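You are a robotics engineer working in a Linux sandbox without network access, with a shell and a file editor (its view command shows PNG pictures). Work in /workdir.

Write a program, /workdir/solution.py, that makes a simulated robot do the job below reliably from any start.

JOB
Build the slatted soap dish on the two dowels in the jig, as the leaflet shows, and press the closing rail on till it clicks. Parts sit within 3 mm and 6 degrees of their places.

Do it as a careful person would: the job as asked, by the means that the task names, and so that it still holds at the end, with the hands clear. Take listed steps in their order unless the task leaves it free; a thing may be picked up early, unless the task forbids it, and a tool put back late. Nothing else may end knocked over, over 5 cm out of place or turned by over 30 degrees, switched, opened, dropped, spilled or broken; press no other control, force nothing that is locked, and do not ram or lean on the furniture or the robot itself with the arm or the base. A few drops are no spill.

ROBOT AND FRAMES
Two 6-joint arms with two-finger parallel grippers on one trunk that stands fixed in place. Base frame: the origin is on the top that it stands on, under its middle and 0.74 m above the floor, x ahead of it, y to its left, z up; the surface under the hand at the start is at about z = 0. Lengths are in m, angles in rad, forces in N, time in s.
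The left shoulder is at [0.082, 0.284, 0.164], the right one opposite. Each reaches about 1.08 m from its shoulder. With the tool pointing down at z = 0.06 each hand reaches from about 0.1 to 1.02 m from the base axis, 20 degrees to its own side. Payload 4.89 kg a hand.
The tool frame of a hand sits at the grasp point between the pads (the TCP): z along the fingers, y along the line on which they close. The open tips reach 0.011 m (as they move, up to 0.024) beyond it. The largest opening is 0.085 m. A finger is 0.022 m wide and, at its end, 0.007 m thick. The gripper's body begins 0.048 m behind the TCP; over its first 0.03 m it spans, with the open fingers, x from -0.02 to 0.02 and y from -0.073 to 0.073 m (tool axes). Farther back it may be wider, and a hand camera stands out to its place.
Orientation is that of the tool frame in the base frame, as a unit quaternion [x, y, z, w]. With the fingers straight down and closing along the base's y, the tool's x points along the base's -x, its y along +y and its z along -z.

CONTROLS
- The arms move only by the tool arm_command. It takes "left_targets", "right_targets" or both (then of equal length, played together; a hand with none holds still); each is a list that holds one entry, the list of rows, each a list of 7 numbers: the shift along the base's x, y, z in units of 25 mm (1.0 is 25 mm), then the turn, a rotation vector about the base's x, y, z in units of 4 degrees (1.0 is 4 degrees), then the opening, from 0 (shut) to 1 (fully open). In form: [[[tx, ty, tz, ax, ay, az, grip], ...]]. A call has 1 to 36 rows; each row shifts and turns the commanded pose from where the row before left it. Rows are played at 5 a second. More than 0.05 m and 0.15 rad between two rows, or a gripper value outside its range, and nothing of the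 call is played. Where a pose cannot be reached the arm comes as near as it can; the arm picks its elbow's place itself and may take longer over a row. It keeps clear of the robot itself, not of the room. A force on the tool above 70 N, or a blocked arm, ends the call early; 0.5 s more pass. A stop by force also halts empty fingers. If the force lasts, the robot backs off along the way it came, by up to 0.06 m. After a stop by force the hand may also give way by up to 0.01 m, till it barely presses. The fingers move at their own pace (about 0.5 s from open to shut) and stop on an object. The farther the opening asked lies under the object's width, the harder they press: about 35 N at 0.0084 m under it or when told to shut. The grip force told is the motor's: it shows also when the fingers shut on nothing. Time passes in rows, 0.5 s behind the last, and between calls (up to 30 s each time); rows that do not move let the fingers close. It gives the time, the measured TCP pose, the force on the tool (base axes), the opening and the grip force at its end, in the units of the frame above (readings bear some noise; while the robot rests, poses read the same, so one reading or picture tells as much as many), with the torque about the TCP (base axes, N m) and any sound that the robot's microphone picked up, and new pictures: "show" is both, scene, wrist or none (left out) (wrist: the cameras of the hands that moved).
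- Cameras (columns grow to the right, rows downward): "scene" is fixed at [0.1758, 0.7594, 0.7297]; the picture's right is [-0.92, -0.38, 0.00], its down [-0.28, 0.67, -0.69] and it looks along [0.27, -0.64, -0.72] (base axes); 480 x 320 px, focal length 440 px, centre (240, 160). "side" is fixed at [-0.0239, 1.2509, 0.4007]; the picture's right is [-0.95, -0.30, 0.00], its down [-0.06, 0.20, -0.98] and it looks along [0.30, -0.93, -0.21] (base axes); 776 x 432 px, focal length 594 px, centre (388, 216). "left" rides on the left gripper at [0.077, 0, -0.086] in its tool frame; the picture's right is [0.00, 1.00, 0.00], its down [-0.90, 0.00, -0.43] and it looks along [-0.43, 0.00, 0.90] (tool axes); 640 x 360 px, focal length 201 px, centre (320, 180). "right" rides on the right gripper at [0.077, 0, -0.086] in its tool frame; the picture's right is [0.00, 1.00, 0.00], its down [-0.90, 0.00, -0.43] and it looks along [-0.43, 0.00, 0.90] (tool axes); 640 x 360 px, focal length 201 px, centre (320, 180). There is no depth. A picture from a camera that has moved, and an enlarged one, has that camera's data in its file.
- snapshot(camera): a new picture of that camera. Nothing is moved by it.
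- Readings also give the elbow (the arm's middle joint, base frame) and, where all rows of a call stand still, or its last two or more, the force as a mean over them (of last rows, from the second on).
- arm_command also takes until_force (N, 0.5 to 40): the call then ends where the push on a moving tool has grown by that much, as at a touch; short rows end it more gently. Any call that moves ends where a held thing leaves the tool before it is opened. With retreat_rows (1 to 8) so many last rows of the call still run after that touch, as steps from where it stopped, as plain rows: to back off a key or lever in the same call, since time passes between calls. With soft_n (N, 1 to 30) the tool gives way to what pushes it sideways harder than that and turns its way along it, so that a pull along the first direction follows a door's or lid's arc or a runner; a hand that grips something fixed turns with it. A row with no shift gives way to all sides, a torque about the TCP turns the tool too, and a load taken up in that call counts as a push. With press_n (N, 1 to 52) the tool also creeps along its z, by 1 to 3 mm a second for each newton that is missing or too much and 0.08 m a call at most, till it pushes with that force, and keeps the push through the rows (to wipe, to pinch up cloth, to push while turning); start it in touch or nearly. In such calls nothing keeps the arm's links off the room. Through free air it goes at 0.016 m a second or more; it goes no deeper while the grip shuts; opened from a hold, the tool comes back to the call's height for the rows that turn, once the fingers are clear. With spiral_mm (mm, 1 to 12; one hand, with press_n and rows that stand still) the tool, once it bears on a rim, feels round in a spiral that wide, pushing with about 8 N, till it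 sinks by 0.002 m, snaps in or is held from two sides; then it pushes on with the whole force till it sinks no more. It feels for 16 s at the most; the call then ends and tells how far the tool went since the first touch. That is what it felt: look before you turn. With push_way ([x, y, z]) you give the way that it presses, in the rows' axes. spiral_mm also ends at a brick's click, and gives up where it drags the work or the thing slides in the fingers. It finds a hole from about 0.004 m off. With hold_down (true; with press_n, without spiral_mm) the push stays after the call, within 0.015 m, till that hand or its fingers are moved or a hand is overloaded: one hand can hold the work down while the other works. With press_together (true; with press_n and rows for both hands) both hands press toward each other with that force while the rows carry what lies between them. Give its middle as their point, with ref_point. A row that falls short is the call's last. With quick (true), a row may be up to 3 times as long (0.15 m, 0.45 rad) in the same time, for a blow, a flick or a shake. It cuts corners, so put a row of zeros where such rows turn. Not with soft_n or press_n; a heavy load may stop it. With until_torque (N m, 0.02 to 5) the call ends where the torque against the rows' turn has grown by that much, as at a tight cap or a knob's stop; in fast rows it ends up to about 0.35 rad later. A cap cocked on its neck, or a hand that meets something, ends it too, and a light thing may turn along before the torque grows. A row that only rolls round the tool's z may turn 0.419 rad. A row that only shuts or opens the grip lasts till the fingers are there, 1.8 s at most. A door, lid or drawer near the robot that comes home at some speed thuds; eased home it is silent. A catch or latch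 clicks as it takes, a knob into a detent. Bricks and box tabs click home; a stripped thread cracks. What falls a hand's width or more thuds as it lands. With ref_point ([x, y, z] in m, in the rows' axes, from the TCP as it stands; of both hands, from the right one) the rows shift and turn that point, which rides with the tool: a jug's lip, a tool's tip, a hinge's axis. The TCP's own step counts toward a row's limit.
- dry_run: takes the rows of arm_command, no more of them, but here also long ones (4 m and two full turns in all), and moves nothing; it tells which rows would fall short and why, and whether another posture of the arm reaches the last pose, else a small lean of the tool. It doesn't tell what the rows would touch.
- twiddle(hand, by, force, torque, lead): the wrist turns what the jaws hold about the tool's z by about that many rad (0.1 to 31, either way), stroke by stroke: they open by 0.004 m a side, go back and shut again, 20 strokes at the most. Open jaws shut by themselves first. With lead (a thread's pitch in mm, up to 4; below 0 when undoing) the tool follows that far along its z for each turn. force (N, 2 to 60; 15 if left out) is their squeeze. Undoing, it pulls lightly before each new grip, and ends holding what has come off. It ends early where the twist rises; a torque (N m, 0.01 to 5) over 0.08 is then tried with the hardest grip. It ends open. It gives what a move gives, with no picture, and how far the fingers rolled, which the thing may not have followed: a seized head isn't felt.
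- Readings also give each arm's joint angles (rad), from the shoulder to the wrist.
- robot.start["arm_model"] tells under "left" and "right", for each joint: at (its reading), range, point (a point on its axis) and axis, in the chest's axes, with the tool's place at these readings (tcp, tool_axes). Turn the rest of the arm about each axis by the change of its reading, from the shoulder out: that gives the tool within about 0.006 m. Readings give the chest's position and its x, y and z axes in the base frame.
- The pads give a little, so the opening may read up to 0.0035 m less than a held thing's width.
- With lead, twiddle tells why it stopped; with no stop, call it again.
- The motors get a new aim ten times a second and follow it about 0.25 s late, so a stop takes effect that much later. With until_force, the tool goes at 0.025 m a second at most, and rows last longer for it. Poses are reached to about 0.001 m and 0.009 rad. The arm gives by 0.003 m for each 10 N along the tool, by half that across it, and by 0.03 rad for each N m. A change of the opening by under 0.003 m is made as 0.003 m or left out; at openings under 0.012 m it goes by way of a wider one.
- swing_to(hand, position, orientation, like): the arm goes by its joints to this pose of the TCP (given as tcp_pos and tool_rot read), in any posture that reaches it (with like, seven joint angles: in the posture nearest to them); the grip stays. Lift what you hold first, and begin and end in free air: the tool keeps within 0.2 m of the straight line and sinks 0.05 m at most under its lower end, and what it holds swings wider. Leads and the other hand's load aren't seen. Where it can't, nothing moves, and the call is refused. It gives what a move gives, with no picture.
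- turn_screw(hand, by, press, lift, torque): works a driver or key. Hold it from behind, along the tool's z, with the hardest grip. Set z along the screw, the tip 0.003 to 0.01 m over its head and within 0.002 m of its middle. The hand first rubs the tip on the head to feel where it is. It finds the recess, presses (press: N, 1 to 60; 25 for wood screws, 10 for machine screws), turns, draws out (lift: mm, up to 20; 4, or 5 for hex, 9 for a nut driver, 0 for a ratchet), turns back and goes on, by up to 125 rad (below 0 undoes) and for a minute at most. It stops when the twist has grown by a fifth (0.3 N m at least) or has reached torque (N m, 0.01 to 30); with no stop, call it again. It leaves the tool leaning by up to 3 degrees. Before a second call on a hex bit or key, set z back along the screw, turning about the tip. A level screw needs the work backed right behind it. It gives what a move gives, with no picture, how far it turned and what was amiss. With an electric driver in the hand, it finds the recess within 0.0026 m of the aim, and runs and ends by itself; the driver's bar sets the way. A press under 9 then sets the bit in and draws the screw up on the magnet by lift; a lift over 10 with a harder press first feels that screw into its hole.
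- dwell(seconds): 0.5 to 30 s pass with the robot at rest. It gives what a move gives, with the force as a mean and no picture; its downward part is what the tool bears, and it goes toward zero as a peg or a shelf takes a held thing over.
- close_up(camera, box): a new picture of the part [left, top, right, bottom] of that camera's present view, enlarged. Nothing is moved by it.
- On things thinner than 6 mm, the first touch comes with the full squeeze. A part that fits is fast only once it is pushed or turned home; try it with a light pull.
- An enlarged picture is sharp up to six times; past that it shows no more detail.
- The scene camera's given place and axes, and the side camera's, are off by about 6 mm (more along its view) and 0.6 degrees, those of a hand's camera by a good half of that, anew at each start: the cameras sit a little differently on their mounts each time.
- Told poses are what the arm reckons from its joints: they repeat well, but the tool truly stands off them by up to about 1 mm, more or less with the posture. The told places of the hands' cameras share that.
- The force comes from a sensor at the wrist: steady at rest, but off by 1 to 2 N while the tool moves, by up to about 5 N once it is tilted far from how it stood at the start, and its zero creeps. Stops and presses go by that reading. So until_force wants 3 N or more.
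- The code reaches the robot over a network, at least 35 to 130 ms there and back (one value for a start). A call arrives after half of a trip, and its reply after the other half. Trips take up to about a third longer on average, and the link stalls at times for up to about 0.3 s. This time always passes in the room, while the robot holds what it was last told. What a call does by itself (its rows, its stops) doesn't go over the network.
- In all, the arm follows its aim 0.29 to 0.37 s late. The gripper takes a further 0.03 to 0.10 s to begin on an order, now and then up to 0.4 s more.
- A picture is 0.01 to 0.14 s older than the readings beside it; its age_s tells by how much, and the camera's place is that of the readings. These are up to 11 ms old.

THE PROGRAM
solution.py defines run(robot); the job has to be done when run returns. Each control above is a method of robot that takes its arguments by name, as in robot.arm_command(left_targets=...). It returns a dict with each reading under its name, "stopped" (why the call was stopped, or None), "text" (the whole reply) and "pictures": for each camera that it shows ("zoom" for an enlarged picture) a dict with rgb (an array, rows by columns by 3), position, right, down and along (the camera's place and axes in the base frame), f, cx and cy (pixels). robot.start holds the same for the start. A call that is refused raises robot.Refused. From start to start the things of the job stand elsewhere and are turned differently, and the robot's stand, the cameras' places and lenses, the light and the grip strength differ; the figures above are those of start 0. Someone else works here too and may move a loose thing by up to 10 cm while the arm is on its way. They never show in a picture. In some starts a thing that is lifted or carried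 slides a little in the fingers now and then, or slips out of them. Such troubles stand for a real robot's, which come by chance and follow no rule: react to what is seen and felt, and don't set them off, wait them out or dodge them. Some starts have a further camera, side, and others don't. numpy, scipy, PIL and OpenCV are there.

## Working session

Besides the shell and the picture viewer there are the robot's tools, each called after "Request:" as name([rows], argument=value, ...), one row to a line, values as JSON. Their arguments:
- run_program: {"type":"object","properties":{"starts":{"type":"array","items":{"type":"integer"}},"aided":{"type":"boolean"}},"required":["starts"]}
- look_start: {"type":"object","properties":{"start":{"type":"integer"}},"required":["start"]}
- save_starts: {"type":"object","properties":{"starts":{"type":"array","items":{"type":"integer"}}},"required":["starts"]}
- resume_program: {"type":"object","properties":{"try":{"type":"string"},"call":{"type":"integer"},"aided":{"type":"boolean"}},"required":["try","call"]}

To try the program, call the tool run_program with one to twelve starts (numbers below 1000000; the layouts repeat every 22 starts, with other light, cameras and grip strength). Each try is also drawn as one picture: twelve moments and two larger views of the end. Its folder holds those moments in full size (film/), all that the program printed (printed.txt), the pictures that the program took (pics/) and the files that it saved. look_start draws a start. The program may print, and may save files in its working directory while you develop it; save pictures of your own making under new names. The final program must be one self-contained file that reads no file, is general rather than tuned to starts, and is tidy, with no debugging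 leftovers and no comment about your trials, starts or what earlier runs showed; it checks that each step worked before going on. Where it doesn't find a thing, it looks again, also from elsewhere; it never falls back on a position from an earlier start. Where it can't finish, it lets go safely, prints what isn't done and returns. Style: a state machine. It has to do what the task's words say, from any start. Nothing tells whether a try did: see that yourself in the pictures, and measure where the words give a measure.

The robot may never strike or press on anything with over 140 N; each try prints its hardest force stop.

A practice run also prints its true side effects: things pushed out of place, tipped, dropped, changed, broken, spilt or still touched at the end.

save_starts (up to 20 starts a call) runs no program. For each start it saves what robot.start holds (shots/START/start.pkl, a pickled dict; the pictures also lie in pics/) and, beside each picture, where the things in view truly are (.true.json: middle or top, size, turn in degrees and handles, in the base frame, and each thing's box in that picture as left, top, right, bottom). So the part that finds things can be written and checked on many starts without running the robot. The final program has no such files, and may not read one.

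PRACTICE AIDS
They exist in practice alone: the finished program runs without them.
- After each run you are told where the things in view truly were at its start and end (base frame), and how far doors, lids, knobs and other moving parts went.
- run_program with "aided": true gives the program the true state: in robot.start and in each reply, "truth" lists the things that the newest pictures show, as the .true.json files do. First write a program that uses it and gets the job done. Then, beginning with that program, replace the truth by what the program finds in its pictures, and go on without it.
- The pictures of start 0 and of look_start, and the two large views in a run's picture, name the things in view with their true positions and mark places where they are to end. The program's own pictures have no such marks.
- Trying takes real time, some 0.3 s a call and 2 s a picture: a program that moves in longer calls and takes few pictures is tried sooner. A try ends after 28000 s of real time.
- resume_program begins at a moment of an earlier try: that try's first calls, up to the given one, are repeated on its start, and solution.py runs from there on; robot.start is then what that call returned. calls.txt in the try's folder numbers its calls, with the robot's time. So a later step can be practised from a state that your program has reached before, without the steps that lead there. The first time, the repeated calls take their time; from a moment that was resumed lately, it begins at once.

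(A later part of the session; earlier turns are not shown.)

```bash
cd /workdir && grep -E "PROBE|TIP" runs/014_start0/log.txt | head -80; wc -l src/*.py; cat mk.sh
```

```text
TIP [-0.11  0.25  0.  ] 1.0
PROBE 0 [-1.14  0.12] hit False depth 6.2 F [-0.1  0.2  0.1] moved [ 0.43 -0.21] held [0.   0.02 0.  ] w 0.0151
PROBE 1 [0.24 0.05] hit False depth 5.7 F [-0.4  0.5  0.5] moved [ 0.43 -0.16] held [0.   0.02 0.  ] w 0.0151
PROBE 2 [ 0.46 -0.94] hit False depth 6.7 F [0.3 0.  0.2] moved [-0.2   0.15] held [0.   0.02 0.  ] w 0.0151
PROBE 3 [1.17 0.57] hit True depth 0.2 F [0.1 0.2 0.8] moved [ 0.26 -0.04] held [-0.    0.01  0.  ] w 0.0148
PROBE 4 [-0.71  0.59] hit False depth 6.8 F [0.4 0.3 0.2] moved [ 0.22 -0.06] held [ 0.    0.01 -0.  ] w 0.0148
PROBE 5 [-0.54  0.1 ] hit False depth 5.7 F [-0.5 -0.1  0.2] moved [-0.01 -0.06] held [0.   0.02 0.  ] w 0.0148
PROBE 6 [-0.35  0.57] hit False depth 5.9 F [-0.3  0.   0.2] moved [ 0.54 -0.01] held [0.   0.01 0.  ] w 0.0148
PROBE 7 [-0.12  0.98] hit False depth 5.8 F [-0.4 -0.5  0.4] moved [ 0.18 -0.15] held [0.   0.01 0.  ] w 0.0148
PROBE 8 [ 1.68 -0.48] hit True depth 0.5 F [-0.2 -0.2  0.5] moved [-0.44  0.2 ] held [0.   0.02 0.  ] w 0.0148
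PROBE 9 [-0.58  0.47] hit False depth 6.3 F [ 0.2 -0.1  0.1] moved [ 0.4  -0.13] held [0.   0.02 0.  ] w 0.0148
PROBE 10 [-0.64 -0.23] hit False depth 5.5 F [ 0.3 -0.1  0.3] moved [-0.06 -0.06] held [0.   0.02 0.  ] w 0.0148
TIP [-0.48  0.36  0.  ] 1.0
PROBE 11 [ 0.54 -1.69] hit True depth 0.3 F [0.2 0.3 0.4] moved [ 0.51 -0.16] held [-0.    0.02 -0.  ] w 0.0148
PROBE 12 [0.34 1.  ] hit False depth 5.9 F [-0.6  0.1  0.7] moved [ 0.31 -0.3 ] held [-0.    0.02  0.  ] w 0.0148
PROBE 13 [1.54 0.77] hit True depth 0.2 F [ 0.1 -0.1  0.4] moved [-0.13  0.24] held [-0.    0.02  0.  ] w 0.0148
PROBE 14 [-0.91 -0.53] hit False depth 6.2 F [ 0.3 -0.1  0.3] moved [ 0.24 -0.22] held [-0.    0.02  0.  ] w 0.0148
PROBE 15 [-1.15 -0.15] hit False depth 6.0 F [-0.1  0.5  0.5] moved [0.46 0.06] held [-0.    0.02  0.  ] w 0.0148
PROBE 16 [0.48 1.28] hit True depth 0.3 F [0.  0.  0.6] moved [-0.12 -0.05] held [-0.    0.01 -0.  ] w 0.0148
PROBE 17 [ 0.23 -0.27] hit False depth 7.1 F [ 0.   0.8 -0.3] moved [-0.03 -0.28] held [-0.    0.02  0.  ] w 0.0148
PROBE 18 [0.28 0.56] hit False depth 6.1 F [ 0.  -0.1  0.6] moved [ 0.15 -0.15] held [-0.    0.01  0.  ] w 0.0148
PROBE 19 [ 1.36 -1.4 ] hit True depth 0.4 F [-0.3 -0.1  1. ] moved [-0.02 -0.02] held [-0.    0.02 -0.  ] w 0.0148
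PROBE 20 [-0.41  0.71] hit False depth 5.3 F [-0.2  0.   0.3] moved [ 0.18 -0.48] held [-0.    0.01  0.  ] w 0.0148
PROBE 21 [ 0.2  -1.28] hit True depth 0.4 F [-0.7 -0.4  1.1] moved [-0.34  0.  ] held [-0.    0.02  0.  ] w 0.0148
TIP [-0.26  0.12  0.  ] 1.0
PROBE 22 [0.84 1.09] hit False depth 6.6 F [ 0.  -0.4  0.4] moved [-0.03 -0.19] held [-0.    0.01  0.  ] w 0.0148
PROBE 23 [0.41 0.09] hit False depth 7.1 F [0.  0.4 0.1] moved [0.28 0.  ] held [-0.    0.02  0.  ] w 0.0148
PROBE 24 [ 0.64 -0.96] hit True depth 0.4 F [-0.7 -0.1  0.4] moved [1.19 0.29] held [-0.    0.02 -0.  ] w 0.0148
PROBE 25 [0.6  0.37] hit False depth 7.2 F [-0.2  0.3  0.5] moved [0.2  0.04] held [-0.    0.01  0.  ] w 0.0148
PROBE 26 [ 0.66 -1.51] hit True depth 0.4 F [0.  0.3 0.1] moved [ 0.1  -0.25] held [-0.    0.02 -0.  ] w 0.0148
PROBE 27 [0.02 1.53] hit False depth 6.2 F [ 0.3 -0.3  0. ] moved [ 0.09 -0.18] held [-0.    0.01  0.  ] w 0.0148
PROBE 28 [ 0.2  -0.02] hit False depth 6.8 F [ 0.5 -0.2  0.5] moved [-0.13  0.17] held [-0.    0.02  0.  ] w 0.0148
PROBE 29 [1.14 0.8 ] hit False depth 5.8 F [ 0.5 -0.1  0.4] moved [-0.03  0.03] held [-0.    0.01 -0.  ] w 0.0148
PROBE 30 [-0.08 -0.79] hit True depth 0.7 F [-0.2  0.   0. ] moved [-0.31  0.06] held [-0.    0.02  0.  ] w 0.0148
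PROBE 31 [1.09 0.49] hit False depth 6.0 F [-0.6 -0.7  0.1] moved [-0.2  -0.02] held [-0.    0.02  0.  ] w 0.0148
PROBE 32 [0.78 0.52] hit False depth 6.2 F [-0.6  0.1  0.4] moved [ 0.1  -0.05] held [-0.    0.02 -0.  ] w 0.0148
TIP [0.23 0.61 0.  ] 1.0
PROBE 33 [ 0.24 -2.14] hit True depth 0.4 F [-0.3  0.   0.3] moved [ 0.12 -0.05] held [-0.    0.02 -0.  ] w 0.0148
PROBE 34 [ 0.65 -0.75] hit False depth 7.2 F [ 0.3 -0.4  0.1] moved [-0.15  0.21] held [-0.    0.02  0.  ] w 0.0148
PROBE 35 [-0.9   0.39] hit False depth 5.9 F [-0.2 -0.2  0.5] moved [0.39 0.01] held [-0.    0.01  0.  ] w 0.0148
PROBE 36 [0.89 0.35] hit False depth 5.9 F [0.6 0.  0.3] moved [ 0.28 -0.11] held [-0.    0.02 -0.  ] w 0.0148
PROBE 37 [ 1.11 -0.4 ] hit False depth 6.0 F [-0.1  0.5 -0.2] moved [-0.39  0.33] held [-0.    0.02  0.  ] w 0.0148
PROBE 38 [-0.17 -0.49] hit False depth 6.5 F [ 0.  -0.4 -0.1] moved [ 0.28 -0.05] held [-0.    0.02  0.  ] w 0.0148
PROBE 39 [-1.3   0.48] hit True depth 0.1 F [-0.3 -0.2  0.3] moved [0.12 0.14] held [0.   0.01 0.  ] w 0.0148
PROBE 40 [-1.26 -0.77] hit False depth 5.6 F [-0.1  0.2  0.6] moved [ 0.06 -0.06] held [ 0.    0.02 -0.  ] w 0.0148
PROBE 41 [-0.03  1.11] hit False depth 6.5 F [0.4 0.2 0.4] moved [ 0.01 -0.23] held [-0.    0.01 -0.  ] w 0.0148
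PROBE 42 [0.3  0.45] hit False depth 6.0 F [ 0.4  0.  -0.4] moved [ 0.32 -0.33] held [-0.    0.02  0.  ] w 0.0148
PROBE 43 [-0.46  0.99] hit False depth 6.3 F [-0.3 -0.1  0.6] moved [ 0.25 -0.16] held [-0.    0.01  0.  ] w 0.0148
TIP [-0.16  0.45  0.  ] 1.0
   34 src/a_head.py
  106 src/b_geom.py
  187 src/c_edges.py
  145 src/d_find.py
  168 src/e_hand.py
  134 src/f_room.py
  355 src/g_build.py
 1129 total
#!/bin/sh
# ./mk.sh -> final program;  ./mk.sh dev -> with logging hooks
cd /workdir
cat src/[a-y]_*.py > solution.py
for h in "$@"; do cat dev/hook_$h.py >> solution.py; done
python3 -m py_compile solution.py && wc -l solution.py
```

```bash
cd /workdir && cat src/a_head.py src/b_geom.py src/c_edges.py
```

```text
"""Builds the slatted soap dish on the two dowels in the jig."""
from dataclasses import dataclass, replace
from enum import Enum, auto

import cv2
import numpy as np
from scipy.ndimage import gaussian_filter1d, map_coordinates
from scipy.spatial.transform import Rotation

# The kit (m). The long axis of a bar is its x, its holes run along its z.
SIZE = {"ring": (0.016, 0.016, 0.010), "slat": (0.120, 0.019, 0.008), "rail": (0.120, 0.026, 0.012)}
LEAFLET_ORDER = ["ring", "ring", "slat"] * 4 + ["ring", "ring", "rail"]
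BASE_TOP = 0.020
DOWEL_OFFSET = 0.040
DOWEL_RADIUS = 0.003
DOWEL_LENGTH = 0.091
DOWEL_TIP_RADIUS = 0.002
DOWEL_TAPER = 0.002
DOWEL_TOP = BASE_TOP + DOWEL_LENGTH
JIG_SIZE = (0.200, 0.060, 0.018)

# The robot; the hand in its tool frame.
ARM_BASE = np.array([0.06, 0.42, 0.0])
WRIST_OFFSET = 0.134
FULL_OPENING = 0.085
TIP_REACH = 0.024
PAD_HALF_WIDTH = 0.011
PALM = 0.048
SHIFT_UNIT, TURN_UNIT = 0.025, np.radians(4)
SHIFT_STEP, TURN_STEP = 0.001, 0.009
TRAVEL_Z = 0.150
CAMERA_AT = np.array([0.0769, 0.0, -0.0865])
CAMERA_AXES = np.array([[0.0, -0.90257, -0.43054], [1.0, 0.0, 0.0], [0.0, -0.43054, 0.90257]])
UP = np.array([0.0, 0.0, 1.0])


# ---------------------------------------------------------------- geometry

def turn(vector):
    """The rotation matrix of a rotation vector."""
    return cv2.Rodrigues(np.asarray(vector, float))[0]


def turn_between(new, old):
    """The rotation vector that carries one orientation into another."""
    return Rotation.from_matrix(new @ old.T).as_rotvec()


def heading(yaw):
    return np.array([np.cos(yaw), np.sin(yaw), 0.0])


def wrap(angle, centre=0.0, period=2 * np.pi):
    """The equivalent of an angle that lies nearest to centre."""
    return centre + (angle - centre + period / 2) % period - period / 2


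def circle(radius, z, count=40):
    a = np.linspace(0, 2 * np.pi, count, endpoint=False)
    return np.column_stack([radius * np.cos(a), radius * np.sin(a), np.full(count, z)])


def box(size):
    return np.array([[x, y, z] for x in (-0.5, 0.5) for y in (-0.5, 0.5) for z in (-0.5, 0.5)]) * size


def solid(kind):
    """The corners of a part's convex shape, about its middle."""
    length, width, height = SIZE[kind]
    if kind == "ring":
        return np.vstack([circle(width / 2, -height / 2), circle(width / 2, height / 2)])
    return box((length, width, height))


def base_solid():
    """What shows of the base rail above the jig, about the middle of its top."""
    height = BASE_TOP - JIG_SIZE[2]
    return box((*SIZE["rail"][:2], height)) - height / 2 * UP


def dowel_solid(side, start=0.0):
    """A dowel from the height start up, about the middle of the base rail's top."""
    rims = [circle(DOWEL_RADIUS, start), circle(DOWEL_RADIUS, DOWEL_LENGTH - DOWEL_TAPER),
            circle(DOWEL_TIP_RADIUS, DOWEL_LENGTH)]
    return np.vstack(rims) + [side * DOWEL_OFFSET, 0, 0]


@dataclass
class Body:
    """A rigid thing and its pose in the base frame."""
    kind: str
    pos: np.ndarray
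    rot: np.ndarray
    support: float = 0.0

    @property
    def yaw(self):
        axis = self.rot[:, 1] if abs(self.rot[2, 0]) > 0.7 else self.rot[:, 0]
        return np.arctan2(axis[1], axis[0])

    @property
    def is_flat(self):
        return abs(self.rot[2, 2]) > 0.95

    def place(self, points):
        return np.asarray(points) @ self.rot.T + self.pos

    def corners(self):
        return self.place(solid(self.kind))

    def moved(self, step):
        """The body shifted by step[:3] and turned about its middle by step[3:]."""
        return replace(self, pos=self.pos + step[:3], rot=turn(step[3:]) @ self.rot)


@dataclass
class Camera:
    """A pinhole camera; the columns of axes are the picture's right, down and along."""
    pos: np.ndarray
    axes: np.ndarray
    f: float
    centre: np.ndarray

    def corrected(self, mount):
        """The camera shifted by mount[:3] and turned by mount[3:], both in its own axes."""
        return replace(self, pos=self.pos + self.axes @ mount[:3], axes=self.axes @ turn(mount[3:]))

    def project(self, points):
        local = (np.asarray(points) - self.pos) @ self.axes
        return self.centre + self.f * local[..., :2] / np.maximum(local[..., 2:], 1e-3)

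    def on_plane(self, pixels, z):
        """Where the lines of sight through the pixels meet the level plane at height z."""
        xy = (np.asarray(pixels, float) - self.centre) / self.f
        rays = np.concatenate([xy, np.ones_like(xy[..., :1])], -1) @ self.axes.T
        return self.pos + rays * (z - self.pos[2]) / np.minimum(rays[..., 2:], -1e-3)

    def scale(self, point):
        """Pixels to the metre at a point."""
        return self.f / max((point - self.pos) @ self.axes[:, 2], 1e-3)


# ---------------------------------------------------------------- outlines in pictures

class View:
    """A picture, white-balanced on its grey surfaces, with the camera that took it."""

    def __init__(self, picture, mount):
        axes = np.column_stack([picture["right"], picture["down"], picture["along"]])
        self.told = Camera(np.array(picture["position"], float), Rotation.from_matrix(axes).as_matrix(),
                           picture["f"], np.array([picture["cx"], picture["cy"]]) - 0.5)
        self.camera = self.told.corrected(mount)
        rgb = cv2.GaussianBlur(picture["rgb"].astype(np.float32), (0, 0), 0.7)
        sample = rgb[::4, ::4].reshape(-1, 3)
        grey = sample[(np.ptp(sample, axis=1) < 0.25 * sample.max(1)) & (sample.min(1) > 50)]
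        white = np.median(grey, axis=0) if len(grey) > 100 else np.full(3, 128.0, np.float32)
        self.rgb = rgb / white
        red, green, blue = cv2.split(self.rgb)
        self.warmth = (red - blue) / (red + green + blue + 0.15)
        self.darkness = -0.25 * np.log(blue + 0.25)
        self.yellowness = (green - blue) / np.maximum(red - blue, 0.02)

    def contrast(self, kind):
        """An image in which a thing of this kind is brighter than what lies round it."""
        return self.darkness if kind == "ring" else self.warmth

    def contains(self, pixels, margin=0.0):
        high = np.array(self.rgb.shape[1::-1]) - 1 - margin
        return np.all((pixels >= margin) & (pixels <= high), axis=-1)


def sample(image, pixels):
    return map_coordinates(image, [pixels[..., 1], pixels[..., 0]], order=1, mode="nearest")


def hull_of(pixels):
    return cv2.convexHull(pixels.astype(np.float32), returnPoints=False)[:, 0]


def covered(pixels, corners, margin=0.0):
    """Which pixels lie within the convex hull of some corner pixels, widened by a margin."""
    hull = corners[hull_of(corners)]
    sides = np.roll(hull, -1, 0) - hull
    normals = np.column_stack([sides[:, 1], -sides[:, 0]]) / (np.linalg.norm(sides, axis=1)[:, None] + 1e-9)
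    return np.all(pixels @ normals.T - np.sum(hull * normals, 1) < margin, axis=-1)


def silhouette(camera, body, corners):
    """Evenly spaced points (body frame) on a convex solid's outline, and its outward normals in the picture."""
    pixels = camera.project(body.place(corners))
    first = hull_of(pixels)
    second = np.roll(first, -1)
    sides = pixels[second] - pixels[first]
    lengths = np.linalg.norm(sides, axis=1) + 1e-9
    ends = np.cumsum(lengths)
    count = int(np.clip(ends[-1] / 2.5, 24, 300))
    along = (np.arange(count) + 0.5) / count * ends[-1]
    side = np.searchsorted(ends, along)
    share = (1 - (ends[side] - along) / lengths[side])[:, None]
    normals = np.column_stack([sides[side, 1], -sides[side, 0]]) / lengths[side, None]
    return corners[first[side]] * (1 - share) + corners[second[side]] * share, normals


@dataclass
class Edges:
    """Points of a body's outline, each with the edge that was found for it in a picture."""
    points: np.ndarray
    normals: np.ndarray
    found: np.ndarray
    clear: np.ndarray

    def misfit(self, camera, body, halo):
        """How far the outline lies outside the edges (m), given how far blur makes the thing seem to reach."""
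        gaps = np.sum((camera.project(body.place(self.points)) - self.found) * self.normals, 1)
        return gaps / camera.scale(body.pos) + halo


def find_edges(image, camera, body, points, normals, reach):
    """Looks along each normal, as far as reach (m), for the step from the thing to its background."""
    pixels = camera.project(body.place(points))
    span = max(reach * camera.scale(body.pos), 2.0)
    offsets = np.arange(-np.ceil(span) - 3, np.ceil(span) + 3.1, 0.5)
    lines = pixels[:, None] + offsets[None, :, None] * normals[:, None]
    tangents = normals[:, None, ::-1] * [1, -1]
    profiles = np.mean([sample(image, lines + t * tangents) for t in (-1.2, 0.0, 1.2)], axis=0)
    slopes = -2 * gaussian_filter1d(profiles, 1.6, axis=1, order=1, mode="nearest")
    preference = np.where(np.abs(offsets) <= span, 1 - 0.5 * (offsets / span) ** 2, 0)
    best = np.clip(np.argmax(slopes * preference, axis=1), 1, len(offsets) - 2)
    before, peak, after = (slopes[np.arange(len(best)), best + k] for k in (-1, 0, 1))
    shift = np.clip(0.5 * (before - after) / np.minimum(before - 2 * peak + after, -1e-9), -1, 1)
    found = pixels + (offsets[best] + 0.5 * shift)[:, None] * normals
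    return Edges(points, normals, found, peak > 0.008)


def solve(residuals, count, tolerance, prior):
    """Robust least squares over count small parameters, which prior (1 / their spread) holds near zero."""
    x = np.zeros(count)
    base = residuals(x)
    jacobian = np.column_stack([(residuals(step) - base) / 1e-5 for step in np.eye(count) * 1e-5])
    for _ in range(5):
        gaps = base + jacobian @ x
        weights = 1 / (1 + (gaps / tolerance) ** 2) ** 2 / tolerance ** 2
        normal = jacobian.T @ (jacobian * weights[:, None]) + np.diag(np.square(prior))
        x = -np.linalg.solve(normal, jacobian.T @ (weights * base))
    return x


def trace_part(view, part, reach, shown=None):
    """The edges of a part; shown tells which points (base frame) nothing hides."""
    points, normals = silhouette(view.camera, part, solid(part.kind))
    keep = view.contains(view.camera.project(part.place(points)), 2)
    if shown is not None:
        keep &= shown(part.place(points))
    return find_edges(view.contrast(part.kind), view.camera, part, points[keep], normals[keep], reach)


def trace_jig(view, jig, reach, start=None):
    """The edges of the base rail and its dowels, or, given a start height, of the dowels from there up."""
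    camera = view.camera
    solids = [base_solid(), dowel_solid(-1, start or 0.0), dowel_solid(1, start or 0.0)]
    margin = 0.002 * camera.scale(jig.pos)
    points, normals = [], []
    for corners in solids if start is None else solids[1:]:
        rim, outward = silhouette(camera, jig, corners)
        pixels = camera.project(jig.place(rim))
        keep = view.contains(pixels, 2)
        if start is not None:
            keep &= rim[:, 2] > start + 1e-4
        for other in solids:
            if other is not corners:
                keep &= ~covered(pixels, camera.project(jig.place(other)), margin)
        points.append(rim[keep])
        normals.append(outward[keep])
    return find_edges(view.warmth, camera, jig, np.vstack(points), np.vstack(normals), reach)


def fit(body, views, trace, freedom, reaches):
    """Fits a body's pose to its edges in the views.

    The rows of freedom are the motions (shift, turn) that are open to it, each as large as
    it is likely to be. The result's support is the share of its outline that the edges bear out.
    """
    freedom = np.asarray(freedom, float)
    sizes = np.linalg.norm(freedom, axis=1)
    ways = freedom / sizes[:, None]
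    pixel = 1 / min(view.camera.scale(body.pos) for view in views)
    for reach in reaches:
        edges = [(view.camera, trace(view, body, reach)) for view in views]
        if sum(e.clear.sum() for _, e in edges) < 10:
            return replace(body, support=0.0)

        def residuals(x):
            trial = body.moved(x[1:] @ ways)
            return np.concatenate([e.misfit(camera, trial, x[0])[e.clear] for camera, e in edges])

        step = solve(residuals, len(ways) + 1, max(reach / 2.5, 0.6 * pixel), 1 / np.append(0.3 * pixel, sizes))
        body, halo = body.moved(step[1:] @ ways), np.clip(step[0], -0.5 * pixel, 1.3 * pixel)
    near = [e.clear & (np.abs(e.misfit(camera, body, halo)) < max(0.0004, pixel)) for camera, e in edges]
    return replace(body, support=float(np.concatenate(near).mean()))


ANY_WAY = np.diag([0.01, 0.01, 0.01, 0.05, 0.05, 0.2])
UPRIGHT = ANY_WAY[[0, 1, 2, 5]]
ON_TABLE = ANY_WAY[[0, 1, 5]]


def calibrate(views, jig):
    """Finds how the camera sits on its mount, and the jig's pose, from views of the jig from several sides."""
    seen = []
    for view in views:
        own = fit(jig, [view], trace_jig, UPRIGHT, (0.012, 0.008, 0.004, 0.002))
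        own = fit(own, [view], trace_jig, ANY_WAY, (0.002, 0.001, 0.0007))
        if own.support > 0.6:
            seen.append((view.told, trace_jig(view, own, 0.0007)))
    if len(seen) < 5:
        return np.zeros(6), replace(jig, support=0.0)
    mount, halo = np.zeros(6), 0.0
    for tolerance in (0.01, 0.003, 0.001, 0.0005, 0.0004):

        def residuals(x):
            trial = jig.moved(x[6:12])
            return np.concatenate([e.misfit(told.corrected(mount + x[:6]), trial, halo + x[12])[e.clear]
                                   for told, e in seen])

        step = solve(residuals, 13, tolerance, np.full(13, 20.0))
        mount, jig, halo = mount + step[:6], jig.moved(step[6:12]), halo + step[12]
    return mount, replace(jig, support=float(np.mean(np.abs(residuals(np.zeros(13))) < 0.0005)))
```

```bash
cd /workdir && cat src/d_find.py src/e_hand.py
```

```text
# ---------------------------------------------------------------- finding things on the table

CELL = 0.002
GRID = np.stack(np.meshgrid(np.arange(-0.25, 0.9, CELL), np.arange(-0.55, 0.8, CELL)), -1)
FLAT = np.eye(3)
ON_EDGE = turn([np.pi / 2, 0, 0])


def cells(points):
    """The grid's column and row under each point."""
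    return np.round((np.asarray(points)[..., :2] - GRID[0, 0]) / CELL).astype(np.int32)


def disc(radius):
    return cv2.getStructuringElement(cv2.MORPH_ELLIPSE, (2 * round(radius / CELL) + 1,) * 2)


def from_above(view, z, *images):
    """Lays images of a view onto the grid, as if all in them were at height z; unseen cells are 0."""
    pixels = view.camera.project(np.dstack([GRID, np.full(GRID.shape[:2], z)])).astype(np.float32)
    return [cv2.remap(image.astype(np.float32), pixels, None, cv2.INTER_LINEAR) for image in images]


def bare_table(view):
    """The pixels of the wide, smooth, grey areas of a picture."""
    level = np.log(cv2.GaussianBlur(view.rgb.mean(2), (0, 0), 1.0) + 0.1)
    smooth = (np.hypot(*np.gradient(level)) < 0.02) & (np.abs(cv2.GaussianBlur(view.warmth, (0, 0), 1.0)) < 0.035)
    smooth = cv2.morphologyEx(smooth.astype(np.uint8), cv2.MORPH_OPEN, np.ones((3, 3)))
    _, labels, stats, _ = cv2.connectedComponentsWithStats(smooth, connectivity=4)
    areas = stats[:, cv2.CC_STAT_AREA]
    brightness = np.bincount(labels.ravel(), view.rgb[..., 1].ravel()) / np.maximum(areas, 1)
    areas = np.where((np.abs(brightness - 1) < 0.4) & (np.arange(len(areas)) > 0), areas, 0)
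    return cv2.dilate((areas > 0.2 * areas.max())[labels].astype(np.uint8), np.ones((5, 5))) > 0


def wood(view, kind):
    """The pixels that have the colour of a slat or of a rail."""
    if kind == "slat":
        return (view.warmth > 0.09) & (view.yellowness > 0.42)
    return (view.warmth > 0.16) & (view.yellowness < 0.42)


def resting(kind, xy, yaw, lie=FLAT):
    """A part that lies on the table."""
    rot = turn(yaw * UP) @ lie
    return Body(kind, np.array([*xy[:2], -(solid(kind) @ rot[2]).min()]), rot)


def ring_seeds(view):
    """The small, dark brown spots of a picture."""
    blue, warmth, seen = from_above(view, 0.005, view.rgb[..., 2], view.warmth, np.ones(view.warmth.shape))
    core = disc(0.006) / disc(0.006).sum()
    around = disc(0.018) - np.pad(disc(0.014), 2)
    behind = cv2.filter2D(blue, -1, around) / np.maximum(cv2.filter2D(seen, -1, around), 1e-3)
    shade = cv2.filter2D(blue, -1, core) / np.maximum(behind, 1e-3)
    warmth = cv2.filter2D(warmth, -1, core)
    shade[(cv2.erode(seen, disc(0.010)) < 1) | (warmth < 0.03) | (warmth > 0.18)] = 1.0
    return [(xy, 0.0) for xy in GRID[(shade < 0.7) & (shade == cv2.erode(shade, disc(0.010)))]]


def bar_seeds(view, kind, z):
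    """The places and headings at which a bar covers most of a patch of its colour."""
    length, width = SIZE[kind][:2]
    area = length * width / CELL ** 2
    mask = (from_above(view, z, wood(view, kind))[0] > 0.5).astype(np.uint8)
    _, labels, stats, _ = cv2.connectedComponentsWithStats(mask)
    seeds = []
    for label in np.flatnonzero(np.abs(stats[:, cv2.CC_STAT_AREA] / area - 2.0) < 1.7):
        points = GRID[labels == label]
        while len(points) > 0.3 * area:
            options = []
            for yaw in np.linspace(0, np.pi, 60, endpoint=False):
                local = points @ turn(yaw * UP)[:2, :2]
                across = np.linspace(local[:, 1].min(), local[:, 1].max(), 40)
                weights = np.exp(-2 * ((local[:, 1] - across[:, None]) / width) ** 2).sum(1)
                options.append((weights.max(), yaw, np.abs(local[:, 1] - across[weights.argmax()]) < 0.8 * width))
            _, yaw, taken = max(options, key=lambda option: option[0])
            if 0.7 * length < np.ptp(points[taken] @ heading(yaw)[:2]) < 1.35 * length:
                seeds.append((points[taken].mean(0), yaw))
            points = points[~taken]
    return seeds


def has_colour(view, part):
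    """Whether the picture shows the part's colour within its outline."""
    inside = view.camera.project(part.place(np.vstack([0.6 * solid(part.kind), 0.3 * solid(part.kind)])))
    if part.kind == "ring":
        return 0.035 < np.median(sample(view.warmth, inside)) < 0.19 and np.median(sample(view.rgb[..., 2], inside)) < 0.9
    return sample(wood(view, part.kind).astype(np.float32), inside).mean() > 0.45


def identify(view, kind, xy, yaw):
    """Fits a part that lies about here, flat or else tipped over; None if the picture shows none."""
    tipped = [yaw + k * np.pi / 4 for k in range(4)] if kind == "ring" else [yaw]
    guesses = [resting(kind, xy, yaw)] + [resting(kind, xy, way, ON_EDGE) for way in tipped]
    best = None
    for guess in guesses:
        part = fit(guess, [view], trace_part, ON_TABLE, (0.007, 0.004, 0.002, 0.001))
        if best is None or part.support > best.support + 0.3 * best.is_flat:
            best = part
        if best.support > 0.7 and best.is_flat:
            break
    return best if best.support > 0.5 and has_colour(view, best) else None


def table_around(view, table, body, corners, gap):
    """The share of bare table at some distance round a solid's outline."""
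    points, normals = silhouette(view.camera, body, corners)
    pixels = view.camera.project(body.place(points)) + normals * gap * view.camera.scale(body.pos)
    pixels = pixels[view.contains(pixels)]
    return sample(table.astype(np.float32), pixels).mean() if len(pixels) else 0.0


def find_parts(view, table, kinds, was_clear):
    """The loose parts that a picture shows whole: they lie free, or where was_clear says that nothing stood."""
    parts = []
    for kind in kinds:
        for xy, yaw in ring_seeds(view) if kind == "ring" else bar_seeds(view, kind, SIZE[kind][2] / 2):
            if not was_clear(xy) and table_around(view, table, resting(kind, xy, yaw), solid(kind), 0.010) < 0.72:
                continue
            part = identify(view, kind, xy, yaw)
            if part and view.contains(view.camera.project(part.corners()), 1).all():
                parts.append(part)
    return parts


def find_jigs(view, table):
    """The rails that a picture shows sunk in a jig, with two dowels standing in them."""
    jigs = []
    for xy, yaw in bar_seeds(view, "rail", BASE_TOP):
        jig = Body("jig", np.array([*xy, BASE_TOP]), turn(wrap(yaw, -np.pi / 2, np.pi) * UP))
        if table_around(view, table, jig, base_solid(), 0.008) < 0.35:
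            jigs.append(fit(jig, [view], trace_jig, ON_TABLE, (0.008, 0.004, 0.002)))
    return [jig for jig in jigs if jig.support > 0.5]


def distinct(parts):
    """Of sightings of the same part, the best one."""
    kept = []
    for part in sorted(parts, key=lambda p: -p.support):
        if all(other.kind != part.kind or np.linalg.norm(other.pos - part.pos) > 0.014 for other in kept):
            kept.append(part)
    return kept


# ---------------------------------------------------------------- the arm

class Setback(Exception):
    """A step that did not go as planned."""


@dataclass
class Pose:
    """A pose of the tool. At yaw 0 its camera is on the robot's side; pitch leans the hand toward its heading."""
    pos: np.ndarray
    yaw: float = 0.0
    pitch: float = 0.0

    @property
    def rot(self):
        return turn(self.yaw * UP) @ np.diag([-1.0, 1.0, -1.0]) @ turn([0, self.pitch, 0])

    @property
    def neutral_yaw(self):
        """The yaw at which the wrist's last joint is in the middle of its range."""
        x, y, _ = self.pos - 0.25 * self.rot[:, 2] - ARM_BASE
        return np.arctan2(y, x) + np.arcsin(min(WRIST_OFFSET / np.hypot(x, y), 0.9))

    def at_height(self, z):
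        return replace(self, pos=np.array([*self.pos[:2], z]))

    def shifted(self, shift):
        return replace(self, pos=self.pos + shift)


def route(start, goal):
    """Poses that lead from start to goal round the arm's base."""
    def polar(pose):
        x, y, z = pose.pos - ARM_BASE
        return np.array([np.hypot(x, y), np.arctan2(y, x), z, pose.yaw, pose.pitch])

    count = 1 + int(np.linalg.norm(goal.pos - start.pos) / 0.08 + abs(goal.yaw - start.yaw) / 1.5)
    return [Pose(ARM_BASE + radius * heading(bearing) + z * UP, yaw, pitch)
            for radius, bearing, z, yaw, pitch in np.linspace(polar(start), polar(goal), count + 1)[1:]]


class Hand:
    """One arm with its gripper and its camera."""

    def __init__(self, robot, side):
        self.robot = robot
        self.side = side
        self.mount = np.zeros(6)
        self.offset = np.zeros(3)
        self.heard_click = False
        self.note(robot.start)
        self.opening = min(self.width, FULL_OPENING)

    def note(self, reading):
        self.reading = reading
        self.heard_click |= any(line.startswith("heard") and ("snap" in line or "click" in line)
                                for line in reading.get("text", "").splitlines())
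        self.pos = reading[f"{self.side}_tcp_pos"] + self.offset
        self.rot = Rotation.from_quat(reading[f"{self.side}_tool_rot"]).as_matrix()

    @property
    def width(self):
        return self.reading[f"{self.side}_grip_width"]

    @property
    def force(self):
        return np.array(self.reading[f"{self.side}_force"], float)

    @property
    def pose(self):
        rot = self.rot
        pose = Pose(self.pos, np.arctan2(-rot[0, 1], rot[1, 1]), np.arctan2(rot[2, 0], -rot[2, 2]))
        return replace(pose, yaw=wrap(pose.yaw, pose.neutral_yaw))

    def row(self, shift=(0, 0, 0), spin=(0, 0, 0)):
        return [float(v) for v in (*np.divide(shift, SHIFT_UNIT), *np.divide(spin, TURN_UNIT),
                                   self.opening / FULL_OPENING)]

    def rows(self, poses, stride, twist=0.13):
        """Rows that lead through the poses, none longer than stride (m) or twist (rad)."""
        pos, rot, rows = self.pos, self.rot, []
        for pose in poses:
            shift, spin = pose.pos - pos, turn_between(pose.rot, rot)
            count = int(np.ceil(max(np.linalg.norm(shift) / stride, np.linalg.norm(spin) / twist, 1)))
            rows += [self.row(shift / count, spin / count)] * count
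            pos, rot = pose.pos, pose.rot
        return rows

    def play(self, rows, **options):
        """Plays rows and tells why they were stopped, or None."""
        for first in range(0, len(rows), 36):
            targets = {f"{self.side}_targets": [rows[first:first + 36]]}
            self.note(self.robot.arm_command(**targets, show="none", **options))
            if self.reading["stopped"]:
                return self.reading["stopped"]
        return None

    def can_reach(self, poses):
        reply = self.robot.dry_run(**{f"{self.side}_targets": [self.rows(poses, 1.0, 3.0)]})
        return reply["text"].startswith("every row is in reach")

    def move(self, *poses):
        """Moves through free air."""
        goal = poses[-1]
        for way in (poses, [goal]):
            stopped = self.play(self.rows(way, 0.04))
            if stopped:
                raise Setback(stopped)
            if np.linalg.norm(goal.pos - self.pos) < 0.005 and np.linalg.norm(turn_between(goal.rot, self.rot)) < 0.05:
                return
        raise Setback("the arm fell short of its goal")

    def travel(self, goal):
        self.move(*route(self.pose, goal))

    def feel(self, shift, force, stride=0.005):
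        """Shifts slowly and tells whether something resisted with the given force before the end."""
        count = int(np.ceil(np.linalg.norm(shift) / stride)) or 1
        stopped = self.play([self.row(shift / count)] * count, until_force=force)
        if stopped and "force" not in stopped:
            raise Setback(stopped)
        return bool(stopped)

    def settle(self, pos, rot):
        """Takes out what is left of the way to a pose, in the whole steps by which the arm's aim moves."""
        for share in (1.0, 0.85, 0.75):
            axes = self.rot
            shift = (pos - self.pos) @ axes / SHIFT_STEP
            shift = np.round(shift) * (np.abs(shift) * share > [0.5, 0.5, 1.0]) * SHIFT_STEP
            spin = turn_between(rot, axes) @ axes / TURN_STEP
            spin = np.round(spin) * (np.abs(spin) * share > [1.0, 1.0, 0.5]) * TURN_STEP
            if not shift.any() and not spin.any():
                return
            count = 1 + int(max(np.linalg.norm(shift) / 0.02, np.linalg.norm(spin) / 0.1))
            stopped = self.play([self.row(axes @ shift / count, axes @ spin / count)] * count + [self.row()])
            if stopped:
                raise Setback(stopped)

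    def set_opening(self, opening):
        self.opening = opening
        self.play([self.row()] * 2)

    def picture(self, frame):
        """An enlarged picture. Its camera's pose also renews the tool's, so that both are in one frame."""
        reply = self.robot.close_up(camera=self.side, box=[float(edge) for edge in frame])
        view = View(reply["pictures"]["zoom"], self.mount)
        self.rot = Rotation.from_matrix(view.told.axes @ CAMERA_AXES.T).as_matrix()
        self.pos = view.told.pos - self.rot @ CAMERA_AT
        self.offset += 0.2 * (self.pos - self.reading[f"{self.side}_tcp_pos"] - self.offset)
        return view

    def look(self, points, margin):
        """A view, as enlarged as it can be, of some points with a margin (m) round them."""
        camera = Camera(self.pos + self.rot @ CAMERA_AT, self.rot @ CAMERA_AXES, 200.0, np.array([320.0, 180.0]))
        camera = camera.corrected(self.mount)
        pixels = camera.project(points)
        half = np.ptp(pixels, axis=0) / 2 + margin * max(camera.scale(point) for point in points) + 3
        half = camera.centre * np.clip((half / camera.centre).max(), 1 / 6, 1)
        middle = np.clip((pixels.min(0) + pixels.max(0)) / 2, half, 2 * camera.centre - half)
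        return self.picture([*(middle - half), *(middle + half)])

    def into_tool_frame(self, body):
        return replace(body, pos=(body.pos - self.pos) @ self.rot, rot=self.rot.T @ body.rot)

    def into_base_frame(self, body):
        return replace(body, pos=self.pos + self.rot @ body.pos, rot=self.rot @ body.rot)
```

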